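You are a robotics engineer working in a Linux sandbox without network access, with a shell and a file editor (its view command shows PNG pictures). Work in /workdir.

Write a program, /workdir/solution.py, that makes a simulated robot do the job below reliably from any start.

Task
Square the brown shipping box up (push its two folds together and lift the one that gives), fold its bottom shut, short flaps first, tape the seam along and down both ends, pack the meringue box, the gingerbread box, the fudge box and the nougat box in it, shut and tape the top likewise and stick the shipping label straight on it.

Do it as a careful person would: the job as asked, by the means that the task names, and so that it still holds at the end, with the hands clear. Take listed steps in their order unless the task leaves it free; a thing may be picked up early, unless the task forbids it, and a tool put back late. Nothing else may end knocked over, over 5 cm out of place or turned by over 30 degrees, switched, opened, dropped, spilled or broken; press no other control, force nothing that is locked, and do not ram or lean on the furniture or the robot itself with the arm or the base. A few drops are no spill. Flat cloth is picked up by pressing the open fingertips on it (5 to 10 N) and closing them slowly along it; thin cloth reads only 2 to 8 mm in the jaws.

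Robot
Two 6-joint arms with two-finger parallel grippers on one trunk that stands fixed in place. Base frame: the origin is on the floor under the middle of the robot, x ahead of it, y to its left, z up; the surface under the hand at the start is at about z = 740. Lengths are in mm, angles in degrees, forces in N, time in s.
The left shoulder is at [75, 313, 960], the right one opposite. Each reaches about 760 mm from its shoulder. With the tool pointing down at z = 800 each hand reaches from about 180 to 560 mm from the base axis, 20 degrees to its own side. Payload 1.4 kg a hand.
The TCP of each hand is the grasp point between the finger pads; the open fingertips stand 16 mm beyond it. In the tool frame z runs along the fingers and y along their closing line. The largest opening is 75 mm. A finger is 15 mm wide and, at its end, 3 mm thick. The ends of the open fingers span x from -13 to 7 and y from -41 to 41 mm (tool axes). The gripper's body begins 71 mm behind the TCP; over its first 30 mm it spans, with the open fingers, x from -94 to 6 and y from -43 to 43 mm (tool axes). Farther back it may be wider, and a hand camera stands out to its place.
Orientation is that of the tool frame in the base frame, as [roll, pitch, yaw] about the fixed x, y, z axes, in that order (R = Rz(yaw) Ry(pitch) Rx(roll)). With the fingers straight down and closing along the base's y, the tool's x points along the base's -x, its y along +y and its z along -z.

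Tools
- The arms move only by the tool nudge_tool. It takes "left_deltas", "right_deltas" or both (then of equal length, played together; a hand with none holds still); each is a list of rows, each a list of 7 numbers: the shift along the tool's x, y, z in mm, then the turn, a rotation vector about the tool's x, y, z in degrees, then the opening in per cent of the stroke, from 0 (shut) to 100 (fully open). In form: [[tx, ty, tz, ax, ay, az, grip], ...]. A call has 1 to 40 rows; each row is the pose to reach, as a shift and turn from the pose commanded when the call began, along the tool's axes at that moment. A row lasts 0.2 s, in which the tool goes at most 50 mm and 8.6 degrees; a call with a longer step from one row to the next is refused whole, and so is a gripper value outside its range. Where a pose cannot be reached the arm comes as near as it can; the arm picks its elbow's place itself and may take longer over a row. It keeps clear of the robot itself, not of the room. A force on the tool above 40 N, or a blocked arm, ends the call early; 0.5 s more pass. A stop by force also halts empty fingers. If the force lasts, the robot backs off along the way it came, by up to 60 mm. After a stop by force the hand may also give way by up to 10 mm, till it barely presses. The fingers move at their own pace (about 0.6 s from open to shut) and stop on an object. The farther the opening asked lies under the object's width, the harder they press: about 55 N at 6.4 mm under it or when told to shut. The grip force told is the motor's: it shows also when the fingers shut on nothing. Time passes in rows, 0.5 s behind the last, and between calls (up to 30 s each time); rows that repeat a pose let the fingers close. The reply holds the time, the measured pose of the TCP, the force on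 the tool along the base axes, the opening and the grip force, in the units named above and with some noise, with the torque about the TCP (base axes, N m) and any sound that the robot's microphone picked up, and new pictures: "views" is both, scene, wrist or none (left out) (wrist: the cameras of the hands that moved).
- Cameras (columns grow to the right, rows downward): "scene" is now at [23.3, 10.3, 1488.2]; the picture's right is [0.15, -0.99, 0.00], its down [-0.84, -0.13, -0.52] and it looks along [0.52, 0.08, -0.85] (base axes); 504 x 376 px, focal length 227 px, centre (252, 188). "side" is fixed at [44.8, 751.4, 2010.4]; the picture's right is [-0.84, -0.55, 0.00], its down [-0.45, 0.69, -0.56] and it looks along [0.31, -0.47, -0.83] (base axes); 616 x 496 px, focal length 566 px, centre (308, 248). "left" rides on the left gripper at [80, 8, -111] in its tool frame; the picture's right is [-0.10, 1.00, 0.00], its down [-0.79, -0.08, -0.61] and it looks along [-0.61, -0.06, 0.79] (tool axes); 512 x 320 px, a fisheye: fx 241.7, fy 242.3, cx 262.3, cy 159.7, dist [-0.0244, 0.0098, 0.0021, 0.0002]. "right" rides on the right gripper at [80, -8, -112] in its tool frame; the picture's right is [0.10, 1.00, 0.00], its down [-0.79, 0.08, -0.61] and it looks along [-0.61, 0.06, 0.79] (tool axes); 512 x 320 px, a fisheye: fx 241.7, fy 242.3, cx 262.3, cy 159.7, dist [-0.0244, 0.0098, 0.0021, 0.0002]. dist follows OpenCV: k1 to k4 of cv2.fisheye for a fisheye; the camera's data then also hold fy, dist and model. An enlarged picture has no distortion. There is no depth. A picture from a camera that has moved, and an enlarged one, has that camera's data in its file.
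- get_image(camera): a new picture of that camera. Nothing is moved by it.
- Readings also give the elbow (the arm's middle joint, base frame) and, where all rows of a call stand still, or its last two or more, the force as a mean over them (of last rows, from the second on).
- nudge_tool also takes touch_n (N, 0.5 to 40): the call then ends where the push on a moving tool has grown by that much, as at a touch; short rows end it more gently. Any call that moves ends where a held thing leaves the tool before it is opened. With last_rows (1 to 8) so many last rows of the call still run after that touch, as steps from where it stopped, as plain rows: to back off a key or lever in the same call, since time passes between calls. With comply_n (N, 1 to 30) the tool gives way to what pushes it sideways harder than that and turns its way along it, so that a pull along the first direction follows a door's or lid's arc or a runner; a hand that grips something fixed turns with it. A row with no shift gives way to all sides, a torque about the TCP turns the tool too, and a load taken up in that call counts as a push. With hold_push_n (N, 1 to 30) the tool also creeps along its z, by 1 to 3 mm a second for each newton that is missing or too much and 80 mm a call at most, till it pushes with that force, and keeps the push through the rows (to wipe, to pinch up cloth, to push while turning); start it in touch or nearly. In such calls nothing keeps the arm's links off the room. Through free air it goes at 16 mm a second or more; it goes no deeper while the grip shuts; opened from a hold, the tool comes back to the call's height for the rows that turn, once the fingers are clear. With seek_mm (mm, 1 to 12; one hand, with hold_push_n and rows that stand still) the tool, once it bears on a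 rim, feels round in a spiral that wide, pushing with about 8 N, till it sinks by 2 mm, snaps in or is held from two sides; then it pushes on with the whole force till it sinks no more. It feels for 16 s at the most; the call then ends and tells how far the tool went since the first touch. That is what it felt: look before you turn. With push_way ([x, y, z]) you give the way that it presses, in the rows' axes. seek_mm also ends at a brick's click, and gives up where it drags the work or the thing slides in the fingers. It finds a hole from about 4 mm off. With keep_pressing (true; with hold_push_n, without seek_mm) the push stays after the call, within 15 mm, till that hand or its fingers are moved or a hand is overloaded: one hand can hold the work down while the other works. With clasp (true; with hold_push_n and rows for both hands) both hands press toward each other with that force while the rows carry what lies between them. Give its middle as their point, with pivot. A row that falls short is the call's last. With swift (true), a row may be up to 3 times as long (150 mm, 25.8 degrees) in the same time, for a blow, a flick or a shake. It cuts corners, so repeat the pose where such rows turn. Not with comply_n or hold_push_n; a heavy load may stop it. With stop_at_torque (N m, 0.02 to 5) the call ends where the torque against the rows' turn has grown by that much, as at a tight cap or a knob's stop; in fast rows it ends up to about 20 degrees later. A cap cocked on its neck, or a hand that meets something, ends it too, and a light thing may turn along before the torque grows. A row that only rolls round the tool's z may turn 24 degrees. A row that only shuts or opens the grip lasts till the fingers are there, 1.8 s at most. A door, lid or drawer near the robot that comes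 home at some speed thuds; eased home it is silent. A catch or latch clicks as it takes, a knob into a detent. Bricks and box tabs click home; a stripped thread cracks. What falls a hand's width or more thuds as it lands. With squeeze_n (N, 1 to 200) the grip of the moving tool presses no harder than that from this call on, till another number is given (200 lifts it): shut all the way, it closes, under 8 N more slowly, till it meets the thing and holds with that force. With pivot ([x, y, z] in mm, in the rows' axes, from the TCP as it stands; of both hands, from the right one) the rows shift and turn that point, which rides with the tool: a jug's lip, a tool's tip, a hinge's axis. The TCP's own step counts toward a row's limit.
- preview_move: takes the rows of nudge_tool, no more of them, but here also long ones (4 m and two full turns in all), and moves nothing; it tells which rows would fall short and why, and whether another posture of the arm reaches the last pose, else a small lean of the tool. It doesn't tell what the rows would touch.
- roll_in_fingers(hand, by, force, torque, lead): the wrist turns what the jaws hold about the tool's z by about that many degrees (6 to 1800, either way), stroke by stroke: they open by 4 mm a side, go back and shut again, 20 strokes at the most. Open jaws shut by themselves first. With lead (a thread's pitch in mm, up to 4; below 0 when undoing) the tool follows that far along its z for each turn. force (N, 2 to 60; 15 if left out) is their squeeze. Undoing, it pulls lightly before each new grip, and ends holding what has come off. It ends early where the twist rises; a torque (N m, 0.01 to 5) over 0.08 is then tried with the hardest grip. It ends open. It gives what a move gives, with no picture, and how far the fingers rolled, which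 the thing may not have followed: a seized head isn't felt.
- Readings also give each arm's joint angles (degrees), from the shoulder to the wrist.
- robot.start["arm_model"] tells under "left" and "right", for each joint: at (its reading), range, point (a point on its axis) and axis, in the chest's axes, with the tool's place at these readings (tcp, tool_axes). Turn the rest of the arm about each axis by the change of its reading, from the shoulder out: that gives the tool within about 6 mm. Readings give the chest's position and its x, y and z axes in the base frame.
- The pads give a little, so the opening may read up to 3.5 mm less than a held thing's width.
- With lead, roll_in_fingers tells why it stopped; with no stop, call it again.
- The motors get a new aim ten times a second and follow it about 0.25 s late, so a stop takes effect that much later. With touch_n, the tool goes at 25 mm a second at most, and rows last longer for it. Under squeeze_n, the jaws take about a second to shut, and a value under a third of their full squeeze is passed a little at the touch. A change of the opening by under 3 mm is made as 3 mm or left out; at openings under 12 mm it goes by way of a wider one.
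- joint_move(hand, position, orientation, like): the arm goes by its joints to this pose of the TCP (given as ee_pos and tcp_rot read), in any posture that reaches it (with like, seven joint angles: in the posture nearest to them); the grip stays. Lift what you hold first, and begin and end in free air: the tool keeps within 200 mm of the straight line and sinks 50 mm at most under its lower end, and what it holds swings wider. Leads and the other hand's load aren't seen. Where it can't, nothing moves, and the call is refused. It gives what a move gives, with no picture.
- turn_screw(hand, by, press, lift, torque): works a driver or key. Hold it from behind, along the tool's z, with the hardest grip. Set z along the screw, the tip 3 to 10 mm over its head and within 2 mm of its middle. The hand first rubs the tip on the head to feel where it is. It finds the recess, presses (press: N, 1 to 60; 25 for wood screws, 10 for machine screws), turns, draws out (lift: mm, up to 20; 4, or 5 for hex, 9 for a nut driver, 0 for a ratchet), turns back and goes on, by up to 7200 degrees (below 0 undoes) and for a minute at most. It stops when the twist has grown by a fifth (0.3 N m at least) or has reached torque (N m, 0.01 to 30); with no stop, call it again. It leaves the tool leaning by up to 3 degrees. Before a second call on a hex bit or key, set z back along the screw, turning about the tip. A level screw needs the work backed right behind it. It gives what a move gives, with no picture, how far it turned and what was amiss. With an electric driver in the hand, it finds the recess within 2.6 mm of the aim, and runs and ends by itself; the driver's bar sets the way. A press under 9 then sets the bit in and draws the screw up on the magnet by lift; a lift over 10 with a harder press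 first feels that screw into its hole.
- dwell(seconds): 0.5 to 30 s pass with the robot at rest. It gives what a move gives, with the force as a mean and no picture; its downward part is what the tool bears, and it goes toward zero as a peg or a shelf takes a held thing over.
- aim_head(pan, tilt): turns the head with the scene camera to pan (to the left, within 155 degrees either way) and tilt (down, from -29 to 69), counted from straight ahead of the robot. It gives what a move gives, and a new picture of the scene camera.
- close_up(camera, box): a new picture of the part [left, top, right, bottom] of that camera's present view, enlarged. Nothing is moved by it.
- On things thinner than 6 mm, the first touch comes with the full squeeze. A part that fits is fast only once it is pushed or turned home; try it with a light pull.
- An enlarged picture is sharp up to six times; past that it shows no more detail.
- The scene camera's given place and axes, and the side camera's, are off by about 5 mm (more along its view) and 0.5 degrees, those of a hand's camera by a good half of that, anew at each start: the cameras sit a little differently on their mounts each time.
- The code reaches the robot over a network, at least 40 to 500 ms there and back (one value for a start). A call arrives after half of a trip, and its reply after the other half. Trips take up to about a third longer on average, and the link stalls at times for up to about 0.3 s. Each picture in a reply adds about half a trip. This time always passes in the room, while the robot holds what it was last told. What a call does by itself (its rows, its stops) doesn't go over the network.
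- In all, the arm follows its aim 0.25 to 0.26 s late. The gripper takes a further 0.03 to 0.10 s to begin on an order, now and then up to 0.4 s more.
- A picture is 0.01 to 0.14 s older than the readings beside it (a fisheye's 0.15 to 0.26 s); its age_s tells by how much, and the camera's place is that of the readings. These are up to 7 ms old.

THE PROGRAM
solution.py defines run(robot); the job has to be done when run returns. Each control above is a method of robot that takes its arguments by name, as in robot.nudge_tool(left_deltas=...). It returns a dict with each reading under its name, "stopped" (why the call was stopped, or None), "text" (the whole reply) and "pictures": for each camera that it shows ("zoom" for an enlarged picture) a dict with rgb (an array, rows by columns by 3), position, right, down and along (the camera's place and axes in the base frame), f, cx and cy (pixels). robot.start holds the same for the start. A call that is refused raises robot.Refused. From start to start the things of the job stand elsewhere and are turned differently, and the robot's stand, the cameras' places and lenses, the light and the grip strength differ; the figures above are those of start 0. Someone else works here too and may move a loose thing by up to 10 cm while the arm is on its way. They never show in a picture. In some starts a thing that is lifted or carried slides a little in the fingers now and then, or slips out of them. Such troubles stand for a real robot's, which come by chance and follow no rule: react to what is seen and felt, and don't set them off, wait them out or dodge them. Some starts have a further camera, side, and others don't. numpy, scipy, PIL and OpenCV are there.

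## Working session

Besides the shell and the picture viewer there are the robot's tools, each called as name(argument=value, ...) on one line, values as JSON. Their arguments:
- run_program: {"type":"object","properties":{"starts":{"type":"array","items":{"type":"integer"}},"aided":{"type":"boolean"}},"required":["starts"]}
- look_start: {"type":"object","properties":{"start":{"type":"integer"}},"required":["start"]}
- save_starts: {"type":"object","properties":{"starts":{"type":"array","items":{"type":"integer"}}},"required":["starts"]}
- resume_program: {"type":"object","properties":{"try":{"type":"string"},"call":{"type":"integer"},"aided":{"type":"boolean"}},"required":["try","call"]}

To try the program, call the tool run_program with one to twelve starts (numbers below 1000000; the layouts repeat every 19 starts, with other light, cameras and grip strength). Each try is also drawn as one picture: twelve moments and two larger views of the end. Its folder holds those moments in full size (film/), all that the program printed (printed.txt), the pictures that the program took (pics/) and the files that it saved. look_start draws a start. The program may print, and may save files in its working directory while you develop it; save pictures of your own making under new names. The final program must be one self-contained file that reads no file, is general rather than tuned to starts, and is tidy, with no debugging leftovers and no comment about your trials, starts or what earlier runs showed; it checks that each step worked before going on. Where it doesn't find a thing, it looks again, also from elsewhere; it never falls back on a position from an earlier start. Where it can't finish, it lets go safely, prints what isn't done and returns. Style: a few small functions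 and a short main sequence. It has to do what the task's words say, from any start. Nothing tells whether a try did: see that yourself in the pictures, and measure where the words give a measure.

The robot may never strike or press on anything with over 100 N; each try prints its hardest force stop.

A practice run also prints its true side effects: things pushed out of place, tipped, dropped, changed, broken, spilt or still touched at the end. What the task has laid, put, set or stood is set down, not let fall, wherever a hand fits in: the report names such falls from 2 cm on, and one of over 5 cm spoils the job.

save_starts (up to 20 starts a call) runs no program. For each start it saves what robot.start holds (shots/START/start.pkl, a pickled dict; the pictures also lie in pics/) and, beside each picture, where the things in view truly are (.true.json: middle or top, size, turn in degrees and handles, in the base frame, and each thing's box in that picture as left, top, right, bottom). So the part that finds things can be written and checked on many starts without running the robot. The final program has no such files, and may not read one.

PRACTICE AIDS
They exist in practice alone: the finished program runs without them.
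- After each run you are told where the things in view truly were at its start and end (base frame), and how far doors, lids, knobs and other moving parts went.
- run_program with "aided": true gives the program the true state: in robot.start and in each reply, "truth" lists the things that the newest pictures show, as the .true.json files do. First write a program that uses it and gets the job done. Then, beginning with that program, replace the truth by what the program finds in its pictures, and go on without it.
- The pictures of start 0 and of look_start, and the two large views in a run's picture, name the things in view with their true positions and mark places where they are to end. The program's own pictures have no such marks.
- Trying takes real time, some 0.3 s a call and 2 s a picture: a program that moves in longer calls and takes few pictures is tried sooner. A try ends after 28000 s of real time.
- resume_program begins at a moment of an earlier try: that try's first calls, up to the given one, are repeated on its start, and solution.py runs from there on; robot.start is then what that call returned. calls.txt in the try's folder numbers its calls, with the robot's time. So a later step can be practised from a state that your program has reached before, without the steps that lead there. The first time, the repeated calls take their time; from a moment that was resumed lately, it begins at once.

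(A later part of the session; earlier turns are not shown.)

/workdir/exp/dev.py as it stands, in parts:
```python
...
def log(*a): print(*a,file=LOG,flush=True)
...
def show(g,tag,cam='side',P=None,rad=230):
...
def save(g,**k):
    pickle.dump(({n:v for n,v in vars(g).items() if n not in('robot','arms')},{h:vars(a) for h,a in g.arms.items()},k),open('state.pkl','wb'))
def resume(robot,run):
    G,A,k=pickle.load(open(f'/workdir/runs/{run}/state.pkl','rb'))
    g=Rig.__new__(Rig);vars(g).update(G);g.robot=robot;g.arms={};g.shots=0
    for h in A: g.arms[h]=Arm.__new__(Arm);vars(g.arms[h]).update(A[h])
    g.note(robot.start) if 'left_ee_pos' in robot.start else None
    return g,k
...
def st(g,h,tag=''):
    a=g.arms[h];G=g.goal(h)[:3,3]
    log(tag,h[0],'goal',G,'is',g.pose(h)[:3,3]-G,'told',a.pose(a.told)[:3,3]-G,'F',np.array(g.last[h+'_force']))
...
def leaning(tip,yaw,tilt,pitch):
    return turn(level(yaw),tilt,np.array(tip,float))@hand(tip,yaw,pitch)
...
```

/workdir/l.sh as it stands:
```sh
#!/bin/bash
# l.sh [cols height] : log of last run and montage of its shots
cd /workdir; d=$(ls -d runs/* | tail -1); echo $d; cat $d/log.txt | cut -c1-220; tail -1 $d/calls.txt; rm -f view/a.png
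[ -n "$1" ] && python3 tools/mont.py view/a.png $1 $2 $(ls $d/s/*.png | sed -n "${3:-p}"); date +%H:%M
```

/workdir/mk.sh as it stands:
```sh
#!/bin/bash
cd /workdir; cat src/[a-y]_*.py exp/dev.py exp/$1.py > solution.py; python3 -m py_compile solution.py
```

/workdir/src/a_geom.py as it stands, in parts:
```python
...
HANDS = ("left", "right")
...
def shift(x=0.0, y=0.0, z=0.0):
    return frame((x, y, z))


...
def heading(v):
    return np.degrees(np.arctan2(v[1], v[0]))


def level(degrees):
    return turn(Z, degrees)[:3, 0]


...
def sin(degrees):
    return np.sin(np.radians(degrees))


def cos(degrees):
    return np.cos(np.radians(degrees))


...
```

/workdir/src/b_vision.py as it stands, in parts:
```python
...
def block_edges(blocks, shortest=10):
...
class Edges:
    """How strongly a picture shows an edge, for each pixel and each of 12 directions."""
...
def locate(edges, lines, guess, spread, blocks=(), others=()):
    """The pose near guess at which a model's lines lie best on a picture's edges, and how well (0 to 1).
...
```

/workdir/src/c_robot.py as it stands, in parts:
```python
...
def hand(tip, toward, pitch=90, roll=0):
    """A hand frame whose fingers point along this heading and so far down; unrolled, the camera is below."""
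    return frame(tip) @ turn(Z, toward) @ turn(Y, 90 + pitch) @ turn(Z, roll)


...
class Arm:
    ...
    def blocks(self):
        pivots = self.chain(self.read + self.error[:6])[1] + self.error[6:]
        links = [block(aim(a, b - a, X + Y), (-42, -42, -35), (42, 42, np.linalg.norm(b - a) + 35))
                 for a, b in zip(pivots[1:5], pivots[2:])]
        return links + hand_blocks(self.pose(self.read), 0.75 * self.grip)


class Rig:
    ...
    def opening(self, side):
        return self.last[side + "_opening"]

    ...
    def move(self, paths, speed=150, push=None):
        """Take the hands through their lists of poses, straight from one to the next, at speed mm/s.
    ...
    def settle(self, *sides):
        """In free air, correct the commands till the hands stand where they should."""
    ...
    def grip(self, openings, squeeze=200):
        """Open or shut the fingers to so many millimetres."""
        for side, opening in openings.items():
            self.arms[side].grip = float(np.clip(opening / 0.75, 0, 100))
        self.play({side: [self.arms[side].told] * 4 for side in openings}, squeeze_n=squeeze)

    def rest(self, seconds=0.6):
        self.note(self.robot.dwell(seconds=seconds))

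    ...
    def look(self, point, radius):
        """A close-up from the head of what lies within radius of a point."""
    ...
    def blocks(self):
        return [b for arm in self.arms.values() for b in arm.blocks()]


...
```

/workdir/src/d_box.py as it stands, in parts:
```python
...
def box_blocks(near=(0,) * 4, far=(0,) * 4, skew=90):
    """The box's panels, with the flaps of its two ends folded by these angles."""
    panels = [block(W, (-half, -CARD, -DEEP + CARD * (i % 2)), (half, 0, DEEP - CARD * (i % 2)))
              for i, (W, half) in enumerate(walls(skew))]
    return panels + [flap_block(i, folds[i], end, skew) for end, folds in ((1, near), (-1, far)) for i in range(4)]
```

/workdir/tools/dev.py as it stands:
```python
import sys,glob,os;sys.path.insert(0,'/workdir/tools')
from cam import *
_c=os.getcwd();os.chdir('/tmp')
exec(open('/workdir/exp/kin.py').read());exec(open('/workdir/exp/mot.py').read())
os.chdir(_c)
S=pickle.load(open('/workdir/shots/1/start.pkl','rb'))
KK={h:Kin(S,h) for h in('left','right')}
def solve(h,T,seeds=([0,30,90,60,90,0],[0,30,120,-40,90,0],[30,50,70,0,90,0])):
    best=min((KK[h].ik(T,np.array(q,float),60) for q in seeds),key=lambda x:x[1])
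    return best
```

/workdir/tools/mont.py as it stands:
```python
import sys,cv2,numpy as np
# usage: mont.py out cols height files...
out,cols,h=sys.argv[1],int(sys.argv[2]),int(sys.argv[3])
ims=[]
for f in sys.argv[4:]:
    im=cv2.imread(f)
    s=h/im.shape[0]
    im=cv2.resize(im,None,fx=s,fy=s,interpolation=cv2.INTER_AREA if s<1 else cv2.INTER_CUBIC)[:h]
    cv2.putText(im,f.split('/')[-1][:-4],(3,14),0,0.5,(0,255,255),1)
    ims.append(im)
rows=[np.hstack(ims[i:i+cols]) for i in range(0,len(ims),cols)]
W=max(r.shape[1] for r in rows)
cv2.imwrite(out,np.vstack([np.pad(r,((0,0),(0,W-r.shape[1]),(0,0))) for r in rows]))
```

resume_program(try="017_start1", call=72, aided=true)

```text
start 1: the program ran to its end; ended at 170 s after 24 calls; force stops 0; side effects: none; picture: runs/024_start1/film.png
truly, at the start (base frame, mm): meringue box middle [409.0, 337.0, 761.0], turned -169.0 degrees; brown shipping box inside top [433.0, 180.0, 823.0], turned -90.0 degrees; gingerbread box middle [401.0, 509.0, 757.0], turned -46.0 degrees; fudge box middle [491.0, -370.0, 755.0], turned 93.0 degrees; nougat box middle [379.0, -408.0, 754.0], turned 130.0 degrees; shipping label middle [583.0, 400.0, 815.0], turned -90.0 degrees; short toadstool stem middle [448.0, -570.0, 777.0], turned -90.0 degrees; tall toadstool stem middle [498.0, -620.0, 788.0], turned -90.0 degrees; chocolate fir middle [548.0, -570.0, 795.0], turned -90.0 degrees; red tape gun middle [486.0, -204.0, 769.0], turned -2.0 degrees; short toadstool stem middle [448.0, -670.0, 777.0], turned -90.0 degrees; chocolate fir middle [548.0, -620.0, 795.0], turned -90.0 degrees; cake pillar middle [598.0, -570.0, 801.0], turned -90.0 degrees; drying block middle [523.0, -645.0, 754.0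], turned -90.0 degrees; chocolate fir middle [548.0, -670.0, 795.0], turned -90.0 degrees; cake pillar middle [598.0, -620.0, 801.0], turned -90.0 degrees
truly, at the end (base frame, mm): brown shipping box middle [470.0, 237.0, 742.0], turned -93.0 degrees; meringue box middle [416.0, 409.0, 761.0], turned 175.0 degrees; brown shipping box inside top [426.0, 239.0, 823.0], turned -93.0 degrees; gingerbread box middle [401.0, 509.0, 757.0], turned -46.0 degrees; fudge box middle [491.0, -370.0, 755.0], turned 93.0 degrees; nougat box middle [379.0, -408.0, 754.0], turned 130.0 degrees; shipping label middle [583.0, 400.0, 815.0], turned -90.0 degrees; brown shipping box front bottom flap middle [379.0, 241.0, 742.0], turned to 0.5 degrees (shut 90.0, open 0.0); brown shipping box left wall middle [472.0, 267.0, 748.0], turned to 2.0 degrees (shut 90.0, open 0.0); brown shipping box left bottom flap middle [384.0, 271.0, 749.0], turned to -0.2 degrees (shut 90.0, open 0.0); brown shipping box right wall middle [461.0, 47.0, 745.0], turned to 2.0 degrees (shut 90.0, open 0.0); brown shipping box right bottom flap middle [374.0, 51.0, 745.0], turned to -0.0 degrees (shut 90.0, open 0.0); brown shipping box back wall middle [463.0, 77.0, 751.0], turned to 178.0 degrees (shut 90.0, open 0.0); brown shipping box back bottom flap middle [372.0, 81.0, 751.0], turned to 0.0 degrees (shut 90.0, open 0.0); brown shipping box front top flap middle [562.0, 232.0, 742.0], turned to 0.1 degrees (shut 90.0, open 0.0); brown shipping box left top flap middle [559.0, 263.0, 748.0], turned to -0.1 degrees (shut 90.0, open 0.0)
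truly, parts that move: brown shipping box left bottom flap turns from 90 (shut) to 0 (open) degrees: 0 at the start, -0.2 to 0 on the way, -0.2 at the end; brown shipping box left wall turns from 90 (shut) to 0 (open) degrees: 2 at the start, 2 to 2 on the way, 2 at the end; brown shipping box right wall turns from 90 (shut) to 0 (open) degrees: 2 at the start, 2 to 2 on the way, 2 at the end; brown shipping box right bottom flap turns from 90 (shut) to 0 (open) degrees: -0 at the start, -0 to -0 on the way, -0 at the end; brown shipping box back wall turns from 90 (shut) to 0 (open) degrees: 178 at the start, 178 to 178 on the way, 178 at the end; brown shipping box back bottom flap turns from 90 (shut) to 0 (open) degrees: 0 at the start, 0 to 0 on the way, 0 at the end; brown shipping box front bottom flap turns from 90 (shut) to 0 (open) degrees: 0 at the start, 0 to 0.5 on the way, 0.5 at the end; brown shipping box left top flap turns from 90 (shut) to 0 (open) degrees: 0 at the start, -0.1 to 0 on the way, -0.1 at the end
```

```bash
cd /workdir; ./l.sh 4 280 | sed 's/  */ /g; s/| tips.*//'
```

```text
runs/024_start1
6.4 19.9
above | bw=178 lw=2 rw=2 | in [433.0, 180.0, 823.0] -90.0 
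 l goal [434.5 296. 763. ] is [ 1. -0.7 0.6] told [ 0.2 2.4 -8.8] F [-9.7 -1.5 2.6]
 r goal [ 434. -112.6 765.3] is [-1.3 0.5 -0.5] told [-2.3 4.4 0.6] F [ 6.1 1. -0.2]
down | bw=178 lw=2 rw=2 | in [433.0, 180.0, 823.0] -90.0 
 l goal [434.5 296. 742. ] is [ 3.8 -5.7 10.3] told [ -8.6 3.9 -22.1] F [-0.7 -1.2 11.6]
 r goal [ 434. -112.6 744.7] is [-1.6 6. 2.2] told [-14.7 -2.6 -21.8] F [-0.6 -0.2 8.3]
F8 | bw=178 lw=2 rw=2 | in [433.0, 178.0, 823.0] -90.0 
 l goal [434.5 290. 742. ] is [ 3. -14.6 5.1] told [-10.2 -31.5 -5.8] F [3.6 5. 5. ]
 r goal [ 434. -106.6 744.7] is [-3.1 21.8 0.1] told [-1.7 37.6 -2.1] F [-8.9 -7. 3.6]
F18 | bw=178 lw=2 rw=2 | in [433.0, 178.0, 823.0] -90.0 
 l goal [434.5 290. 742. ] is [ 2.2 -18.2 5.9] told [-21.6 -73.2 6.7] F [ 3.8 13.4 6.4]
 r goal [ 434. -106.6 744.7] is [-3.3 24. 1.1] told [-6.2 83.1 19.5] F [ -5.8 -13.5 2.8]
F28 | bw=178 lw=2 rw=2 | in [433.0, 178.0, 823.0] -90.0 
 l goal [434.5 290. 742. ] is [ 0.6 -21.8 6.4] told [ -34.6 -111.5 23. ] F [ 4.1 22.1 6.5]
 r goal [ 434. -106.6 744.7] is [-4.2 26.7 1.8] told [-16.6 125.4 44.5] F [ -3.4 -23. 2.4]
z5 | bw=178 lw=2 rw=2 | in [426.0, 242.0, 829.0] -93.0 
 l goal [434.5 290. 742. ] is [-16.1 -78.5 17.9] told [ -34.6 -111.5 23. ] F [ 1.9 -0.1 0.9]
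 r goal [ 434. -105.7 749.7] is [-20.1 78.8 16.2] told [-15. 128.7 69.5] F [-1.5 -1.4 -6.6]
z15 | bw=178 lw=2 rw=2 | in [426.0, 239.0, 823.0] -93.0 
 l goal [434.5 290. 742. ] is [-16.1 -78.2 17.7] told [ -34.6 -111.5 23. ] F [ 1.4 -0.3 0.4]
 r goal [ 434. -104.1 759.7] is [-14.5 80.6 21.7] told [-15.5 128.1 68.9] F [-0.3 -0.9 -3.7]
z30 | bw=178 lw=2 rw=2 | in [426.0, 239.0, 823.0] -93.0 
 l goal [434.5 290. 742. ] is [-15.7 -78.2 17.6] told [ -34.6 -111.5 23. ] F [ 1.7 0.6 -0.3]
 r goal [ 434. -101.6 774.7] is [-15.4 83.1 19.2] told [-16.1 127.3 67.9] F [-0.7 -1.9 -4.3]
96 169.3 s dwell
07:53
```

```bash
cd /workdir; cat > exp/e13.py <<'E'
def run(robot):
    g,k=resume(robot,'017_start1');B=k['box'];c=B[:3,3];yaw=heading(B[:3,0])+90
    f,l=level(yaw),level(yaw+90)
    P=lambda a,b,z:np.r_[(c+a*f+(190-b)*l)[:2],z]
    Rh=lambda a,z:hand(P(a,320,z),yaw+10,50,-90)
    Lh=lambda z:hand(P(-30,60,z),yaw-20,85)
    g.grip({'left':0,'right':0});C=P(-60,250,770)
    g.move({'left':Lh(860),'right':Rh(-145,860)})
    g.move({'left':Lh(770),'right':Rh(-145,760)},speed=80);g.settle(*HANDS)
    g.move({'left':Lh(750)},speed=30);g.move({'left':Lh(750)},push={'left':-6*Z})
    g.move({'right':Rh(-140,739)},speed=30);st(g,'right')
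    g.move({'right':Rh(-120,739)},speed=20);st(g,'right');show(g,'in',P=C,rad=150)
    for th in(10,20,40,60):
        g.move({'right':Rh(-51-68*cos(th),743+68*sin(th))},speed=20);show(g,'f%d'%th,P=C,rad=150)
    g.move({'right':Rh(-150,800)},speed=40);show(g,'off',P=C,rad=150)
    g.rest(10);show(g,'off10',P=C,rad=150)
    g.rest();save(g,box=B)
E
./mk.sh e13
```

```text
(no output)
```

resume_program(try="017_start1", call=72, aided=true)

```text
start 1: the program ran to its end; ended at 185 s after 25 calls; force stops 0; side effects: order left is still touched; picture: runs/025_start1/film.png
truly, at the start (base frame, mm): meringue box middle [409.0, 337.0, 761.0], turned -169.0 degrees; brown shipping box inside top [433.0, 180.0, 823.0], turned -90.0 degrees; gingerbread box middle [401.0, 509.0, 757.0], turned -46.0 degrees; fudge box middle [491.0, -370.0, 755.0], turned 93.0 degrees; nougat box middle [379.0, -408.0, 754.0], turned 130.0 degrees; shipping label middle [583.0, 400.0, 815.0], turned -90.0 degrees; short toadstool stem middle [448.0, -570.0, 777.0], turned -90.0 degrees; tall toadstool stem middle [498.0, -620.0, 788.0], turned -90.0 degrees; chocolate fir middle [548.0, -570.0, 795.0], turned -90.0 degrees; red tape gun middle [486.0, -204.0, 769.0], turned -2.0 degrees; short toadstool stem middle [448.0, -670.0, 777.0], turned -90.0 degrees; chocolate fir middle [548.0, -620.0, 795.0], turned -90.0 degrees; cake pillar middle [598.0, -570.0, 801.0], turned -90.0 degrees; drying block middle [523.0, -645.0, 754.0], turned -90.0 degrees; chocolate fir middle [548.0, -670.0, 795.0], turned -90.0 degrees; cake pillar middle [598.0, -620.0, 801.0], turned -90.0 degrees
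truly, at the end (base frame, mm): brown shipping box middle [480.0, 181.0, 742.0], turned -89.0 degrees; meringue box middle [409.0, 337.0, 761.0], turned -169.0 degrees; brown shipping box inside top [436.0, 180.0, 823.0], turned -89.0 degrees; gingerbread box middle [401.0, 509.0, 757.0], turned -46.0 degrees; fudge box middle [491.0, -370.0, 755.0], turned 93.0 degrees; shipping label middle [583.0, 400.0, 815.0], turned -90.0 degrees; brown shipping box left wall middle [480.0, 211.0, 748.0], turned to 2.0 degrees (shut 90.0, open 0.0); brown shipping box left bottom flap middle [392.0, 209.0, 748.0], turned to 0.0 degrees (shut 90.0, open 0.0); brown shipping box front bottom flap middle [389.0, 179.0, 742.0], turned to 0.1 degrees (shut 90.0, open 0.0); brown shipping box right bottom flap middle [397.0, -11.0, 745.0], turned to 0.3 degrees (shut 90.0, open 0.0); brown shipping box back bottom flap middle [392.0, 19.0, 752.0], turned to -0.9 degrees (shut 90.0, open 0.0); brown shipping box left top flap middle [567.0, 213.0, 748.0], turned to 0.0 degrees (shut 90.0, open 0.0); brown shipping box front top flap middle [572.0, 183.0, 742.0], turned to 0.0 degrees (shut 90.0, open 0.0); brown shipping box right wall middle [484.0, -9.0, 745.0], turned to 2.0 degrees (shut 90.0, open 0.0); brown shipping box back wall middle [484.0, 21.0, 751.0], turned to 178.0 degrees (shut 90.0, open 0.0); label feeder middle [609.0, 400.0, 777.0], turned -90.0 degrees
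truly, parts that move: brown shipping box left bottom flap turns from 90 (shut) to 0 (open) degrees: 0 at the start, 0 to 0 on the way, 0 at the end; brown shipping box left wall turns from 90 (shut) to 0 (open) degrees: 2 at the start, 2 to 2 on the way, 2 at the end; brown shipping box right bottom flap turns from 90 (shut) to 0 (open) degrees: -0 at the start, -0 to 0.3 on the way, 0.3 at the end; brown shipping box back bottom flap turns from 90 (shut) to 0 (open) degrees: 0 at the start, -5.8 to 0.4 on the way, -0.9 at the end; brown shipping box front bottom flap turns from 90 (shut) to 0 (open) degrees: 0 at the start, 0 to 0.1 on the way, 0.1 at the end; brown shipping box left top flap turns from 90 (shut) to 0 (open) degrees: 0 at the start, 0 to 0 on the way, 0 at the end; brown shipping box front top flap turns from 90 (shut) to 0 (open) degrees: 0 at the start, 0 to 0 on the way, 0 at the end; brown shipping box right wall turns from 90 (shut) to 0 (open) degrees: 2 at the start, 2 to 2 on the way, 2 at the end
```

```bash
cd /workdir; ./l.sh 4 280 | sed 's/  */ /g'
```

```text
runs/025_start1
 r goal [324.1 -34.8 739. ] is [-1.2 -1.1 0.6] told [ 3.7 5.9 -2.6] F [-4.5 -4. 4.1]
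 r goal [344.1 -34.9 739. ] is [-5.6 0.5 -0.4] told [ 4. 5.6 -2.5] F [-6.6 -5.6 5.2]
in | bw=178 lw=2 rw=2 | in [434.0, 180.0, 823.0] -90.0 | tips [433.4 225.2 746.8] [338.5 -34.4 738.6]
f10 | bbf=-3 bw=178 lw=2 rw=2 | in [434.0, 180.0, 823.0] -90.0 | tips [433.8 225.1 746.7] [339.1 -34.5 745. ]
f20 | bbf=-6 bw=178 lw=2 rw=2 | in [435.0, 180.0, 823.0] -89.0 | tips [433.8 225.1 746.7] [339.4 -36.4 752.5]
f40 | bbf=-1 bw=178 lw=2 rw=2 | in [436.0, 180.0, 823.0] -89.0 | tips [434.4 225.3 746.7] [357.1 -33.5 779.9]
f60 | bbf=-1 bw=178 lw=2 rw=2 | in [436.0, 180.0, 823.0] -89.0 | tips [434.2 224.6 746.7] [377.8 -35.9 796.4]
off | bbf=-1 bw=178 lw=2 rw=2 | in [436.0, 180.0, 823.0] -89.0 | tips [434.2 224.6 746.7] [313.2 -37.6 794. ]
off10 | bbf=-1 bw=178 lw=2 rw=2 | in [436.0, 180.0, 823.0] -89.0 | tips [434.3 224.9 746.7] [312.3 -37.9 795.1]
97 184.8 s dwell
07:55
```

```bash
cd /workdir
cat > exp/e9.py <<'E'
def run(robot):
    g,k=resume(robot,'017_start1');B=k['box'];c=B[:3,3];yaw=heading(B[:3,0])+90
    f,l=level(yaw),level(yaw+90)
    P=lambda a,b,z:np.r_[(c+a*f+b*l)[:2],z]
    ol,t=11,16
    Lh=lambda b,z:leaning(P(-35,b,z),yaw,-t,88)@shift(y=ol/2+2.5)
    Rh=lambda b,z:leaning(P(-35,-b,z),yaw,0,88)@shift(y=-2.5)
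    g.grip({'left':ol,'right':0});log(g.opening('left'),g.opening('right'))
    g.move({'left':Lh(120,860),'right':Rh(222,860)})
    g.move({'left':Lh(120,770),'right':Rh(222,775)},speed=80);g.settle(*HANDS)
    def S(tag):
        show(g,tag,P=c+Z*20);st(g,'left');st(g,'right')
    g.move({'left':Lh(120,748)},speed=30);g.move({'left':Lh(95,748)},speed=30,push={'left':-2*Z-2*l})
    g.move({'left':Lh(95,775)},speed=60,push={'left':0*Z});S('dragged')
    Lb=box_blocks(skew=2);B,s=locate(Edges(g.look(c,200)),block_edges(Lb),B,(50,0,30,0,15,0),Lb,g.blocks());log(B[:3,3]-c,s)
    c=B[:3,3];yaw=heading(B[:3,0])+90;f,l=level(yaw),level(yaw+90)
    g.move({'left':Lh(197,770),'right':Rh(197,770)},speed=80)
    g.move({'left':Lh(197,758),'right':Rh(197,756)},speed=80);g.settle(*HANDS)
    g.move({'left':Lh(197,744),'right':Rh(197,740)},speed=30)
    g.move({'left':Lh(197,744),'right':Rh(197,740)},push={'left':-2*Z,'right':-2*Z});S('down')
    for F in(5,12,20):
        g.move({'left':Lh(190,744),'right':Rh(190,740)},push={'left':-F*l-3*Z,'right':F*l-1*Z});S('F%d'%F)
    for z in(10,20,35):
        g.move({'right':Rh(190-z/6,740+z)},push={'right':F*l});S('z%d'%z)
    g.rest();save(g,box=B)
E
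./mk.sh e9
```

```text
(no output)
```

resume_program(try="017_start1", call=72, aided=true)

```text
start 1: the program ran to its end; ended at 182 s after 33 calls; force stops 0; side effects: order left is still touched; order back is still touched; picture: runs/026_start1/film.png
truly, at the start (base frame, mm): meringue box middle [409.0, 337.0, 761.0], turned -169.0 degrees; brown shipping box inside top [433.0, 180.0, 823.0], turned -90.0 degrees; gingerbread box middle [401.0, 509.0, 757.0], turned -46.0 degrees; fudge box middle [491.0, -370.0, 755.0], turned 93.0 degrees; nougat box middle [379.0, -408.0, 754.0], turned 130.0 degrees; shipping label middle [583.0, 400.0, 815.0], turned -90.0 degrees; short toadstool stem middle [448.0, -570.0, 777.0], turned -90.0 degrees; tall toadstool stem middle [498.0, -620.0, 788.0], turned -90.0 degrees; chocolate fir middle [548.0, -570.0, 795.0], turned -90.0 degrees; red tape gun middle [486.0, -204.0, 769.0], turned -2.0 degrees; short toadstool stem middle [448.0, -670.0, 777.0], turned -90.0 degrees; chocolate fir middle [548.0, -620.0, 795.0], turned -90.0 degrees; cake pillar middle [598.0, -570.0, 801.0], turned -90.0 degrees; drying block middle [523.0, -645.0, 754.0], turned -90.0 degrees; chocolate fir middle [548.0, -670.0, 795.0], turned -90.0 degrees; cake pillar middle [598.0, -620.0, 801.0], turned -90.0 degrees
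truly, at the end (base frame, mm): brown shipping box middle [480.0, 163.0, 750.0], turned -91.0 degrees; meringue box middle [409.0, 337.0, 761.0], turned -169.0 degrees; brown shipping box inside top [436.0, 170.0, 832.0], turned -91.0 degrees; gingerbread box middle [401.0, 509.0, 757.0], turned -46.0 degrees; fudge box middle [491.0, -370.0, 755.0], turned 93.0 degrees; shipping label middle [583.0, 400.0, 815.0], turned -90.0 degrees; brown shipping box right bottom flap middle [391.0, -25.0, 768.0], turned to -0.0 degrees (shut 90.0, open 0.0); brown shipping box left wall middle [481.0, 194.0, 755.0], turned to 2.1 degrees (shut 90.0, open 0.0); brown shipping box left bottom flap middle [393.0, 195.0, 754.0], turned to 0.0 degrees (shut 90.0, open 0.0); red tape gun middle [486.0, -204.0, 769.0], turned -2.0 degrees; brown shipping box back wall middle [478.0, 4.0, 772.0], turned to 177.9 degrees (shut 90.0, open 0.0); brown shipping box back bottom flap middle [387.0, 5.0, 772.0], turned to 0.0 degrees (shut 90.0, open 0.0); brown shipping box front bottom flap middle [389.0, 164.0, 750.0], turned to 0.1 degrees (shut 90.0, open 0.0); brown shipping box right top flap middle [566.0, -27.0, 768.0], turned to -0.0 degrees (shut 90.0, open 0.0); brown shipping box left top flap middle [568.0, 192.0, 755.0], turned to 0.0 degrees (shut 90.0, open 0.0); brown shipping box back top flap middle [570.0, 3.0, 772.0], turned to 0.0 degrees (shut 90.0, open 0.0)
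truly, parts that move: brown shipping box left bottom flap turns from 90 (shut) to 0 (open) degrees: 0 at the start, 0 to 0 on the way, 0 at the end; brown shipping box left wall turns from 90 (shut) to 0 (open) degrees: 2 at the start, 2 to 2.1 on the way, 2.1 at the end; brown shipping box front bottom flap turns from 90 (shut) to 0 (open) degrees: 0 at the start, 0 to 0.1 on the way, 0.1 at the end; brown shipping box right wall turns from 90 (shut) to 0 (open) degrees: 2 at the start, 2 to 2.1 on the way, 2.1 at the end; brown shipping box left top flap turns from 90 (shut) to 0 (open) degrees: 0 at the start, 0 to 0 on the way, 0 at the end; brown shipping box right bottom flap turns from 90 (shut) to 0 (open) degrees: -0 at the start, -0 to -0 on the way, -0 at the end; brown shipping box front top flap turns from 90 (shut) to 0 (open) degrees: 0 at the start, 0 to 0 on the way, 0 at the end; brown shipping box back wall turns from 90 (shut) to 0 (open) degrees: 178 at the start, 177.9 to 178 on the way, 177.9 at the end
```

```bash
cd /workdir; ./l.sh 4 280 | sed 's/  */ /g; s/| tips.*//'
```

```text
runs/026_start1
11.2 0.0
dragged | bw=178 lw=2 rw=2 | in [436.0, 159.0, 823.0] -90.0 
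 l goal [429.4 197.7 772.8] is [-2.8 -0.2 -7.5] told [ 5.4 -2.1 6.6] F [ 0.1 0.2 -4.1]
 r goal [ 429. -129.5 775. ] is [ 1.3 0.7 -0. ] told [-1. -1.2 -6.3] F [-8.5 -4.2 -0.1]
[ 3.1 -20.2 -0.2] 0.52254814
down | bw=178 lw=2 rw=2 | in [436.0, 159.0, 823.0] -90.0 
 l goal [431.5 279.3 741.8] is [-1.5 -1.4 -1.9] told [ -8.5 0.5 -16.3] F [ 1.3 -0.9 6.8]
 r goal [ 433.1 -124.9 740. ] is [-4.7 -2.3 -3.5] told [-10.8 -3.8 -17.6] F [ 1.1 -0.4 3.4]
F5 | bw=178 lw=2 rw=2 | in [437.0, 164.0, 824.0] -90.0 
 l goal [431.6 272.3 741.8] is [-0.9 1.4 -1.1] told [ -9.1 -25.3 -9.1] F [2.9 7.8 5.7]
 r goal [ 433.1 -117.9 740. ] is [-1.3 4.7 -1. ] told [-2.8 27.7 -3.8] F [-10.3 -9.5 1.6]
F12 | bw=178 lw=2 rw=2 | in [437.0, 164.0, 824.0] -90.0 
 l goal [431.6 272.3 741.8] is [-0.9 -0.5 -0.9] told [-14. -55.5 -1.6] F [ 3.8 13.8 5.4]
 r goal [ 433.1 -117.9 740. ] is [-2.5 7.4 -0.9] told [-0.1 67.8 4.9] F [ -5.9 -13. -0.1]
F20 | bw=178 lw=2 rw=2 | in [437.0, 164.0, 824.0] -90.0 
 l goal [431.6 272.3 741.8] is [-1.4 -3.9 -0.4] told [-21.1 -88.6 9.3] F [-0.5 20. 6.2]
 r goal [ 433.1 -117.9 740. ] is [-3. 10. -0.4] told [ -0.8 113.1 19.2] F [ -5.7 -22.5 1. ]
z10 | bw=178 lw=2 rw=2 | in [437.0, 165.0, 825.0] -90.0 
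 l goal [431.6 272.3 741.8] is [-1.5 -4.5 -0.4] told [-21.1 -88.6 9.3] F [ 0.2 19.7 5.9]
 r goal [ 433.1 -116.2 750. ] is [-3.1 8.2 -5.3] told [ 4.5 116.6 37.2] F [ -0.4 -20.3 -3.8]
z20 | bw=178 lw=2 rw=2 | in [436.0, 166.0, 827.0] -90.0 
 l goal [431.6 272.3 741.8] is [-1.5 -4.2 -0.5] told [-21.1 -88.6 9.3] F [-0.7 19.1 5.2]
 r goal [ 433.1 -114.5 760. ] is [-4.3 7.1 -8.5] told [ 3.6 116.3 36.8] F [ 0. -19.8 -4.1]
z35 | bw=178 lw=2 rw=2 | in [436.0, 170.0, 832.0] -91.0 
 l goal [431.6 272.3 741.8] is [-1.5 -4.2 -0.5] told [-21.1 -88.6 9.3] F [ 0.7 20.8 4.8]
 r goal [ 433. -112. 775.] is [-6.3 5.6 -6.7] told [ 2.2 115.8 36.3] F [ -1.1 -19.3 -3.3]
105 181.7 s dwell
07:58
```

```bash
cd /workdir && ls && cat mk.sh l.sh && wc -l src/* exp/*
```

```text
__pycache__
exp
l.sh
mk.sh
pics
runs
shots
solution.py
src
start0
tools
view
#!/bin/bash
cd /workdir; cat src/[a-y]_*.py exp/dev.py exp/$1.py > solution.py; python3 -m py_compile solution.py
#!/bin/bash
# l.sh [cols height] : log of last run and montage of its shots
cd /workdir; d=$(ls -d runs/* | tail -1); echo $d; cat $d/log.txt | cut -c1-220; tail -1 $d/calls.txt; rm -f view/a.png
[ -n "$1" ] && python3 tools/mont.py view/a.png $1 $2 $(ls $d/s/*.png | sed -n "${3:-p}"); date +%H:%M
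   87 src/a_geom.py
  100 src/b_vision.py
  290 src/c_robot.py
   31 src/d_box.py
   48 exp/dev.py
   28 exp/e1.py
   20 exp/e10.py
   15 exp/e11.py
   13 exp/e12.py
   17 exp/e13.py
   10 exp/e2.py
   20 exp/e3.py
   11 exp/e4.py
   18 exp/e5.py
   21 exp/e6.py
   21 exp/e7.py
   16 exp/e8.py
   25 exp/e9.py
   39 exp/kin.py
  110 exp/mot.py
    1 exp/poses45.npy
  941 total
```

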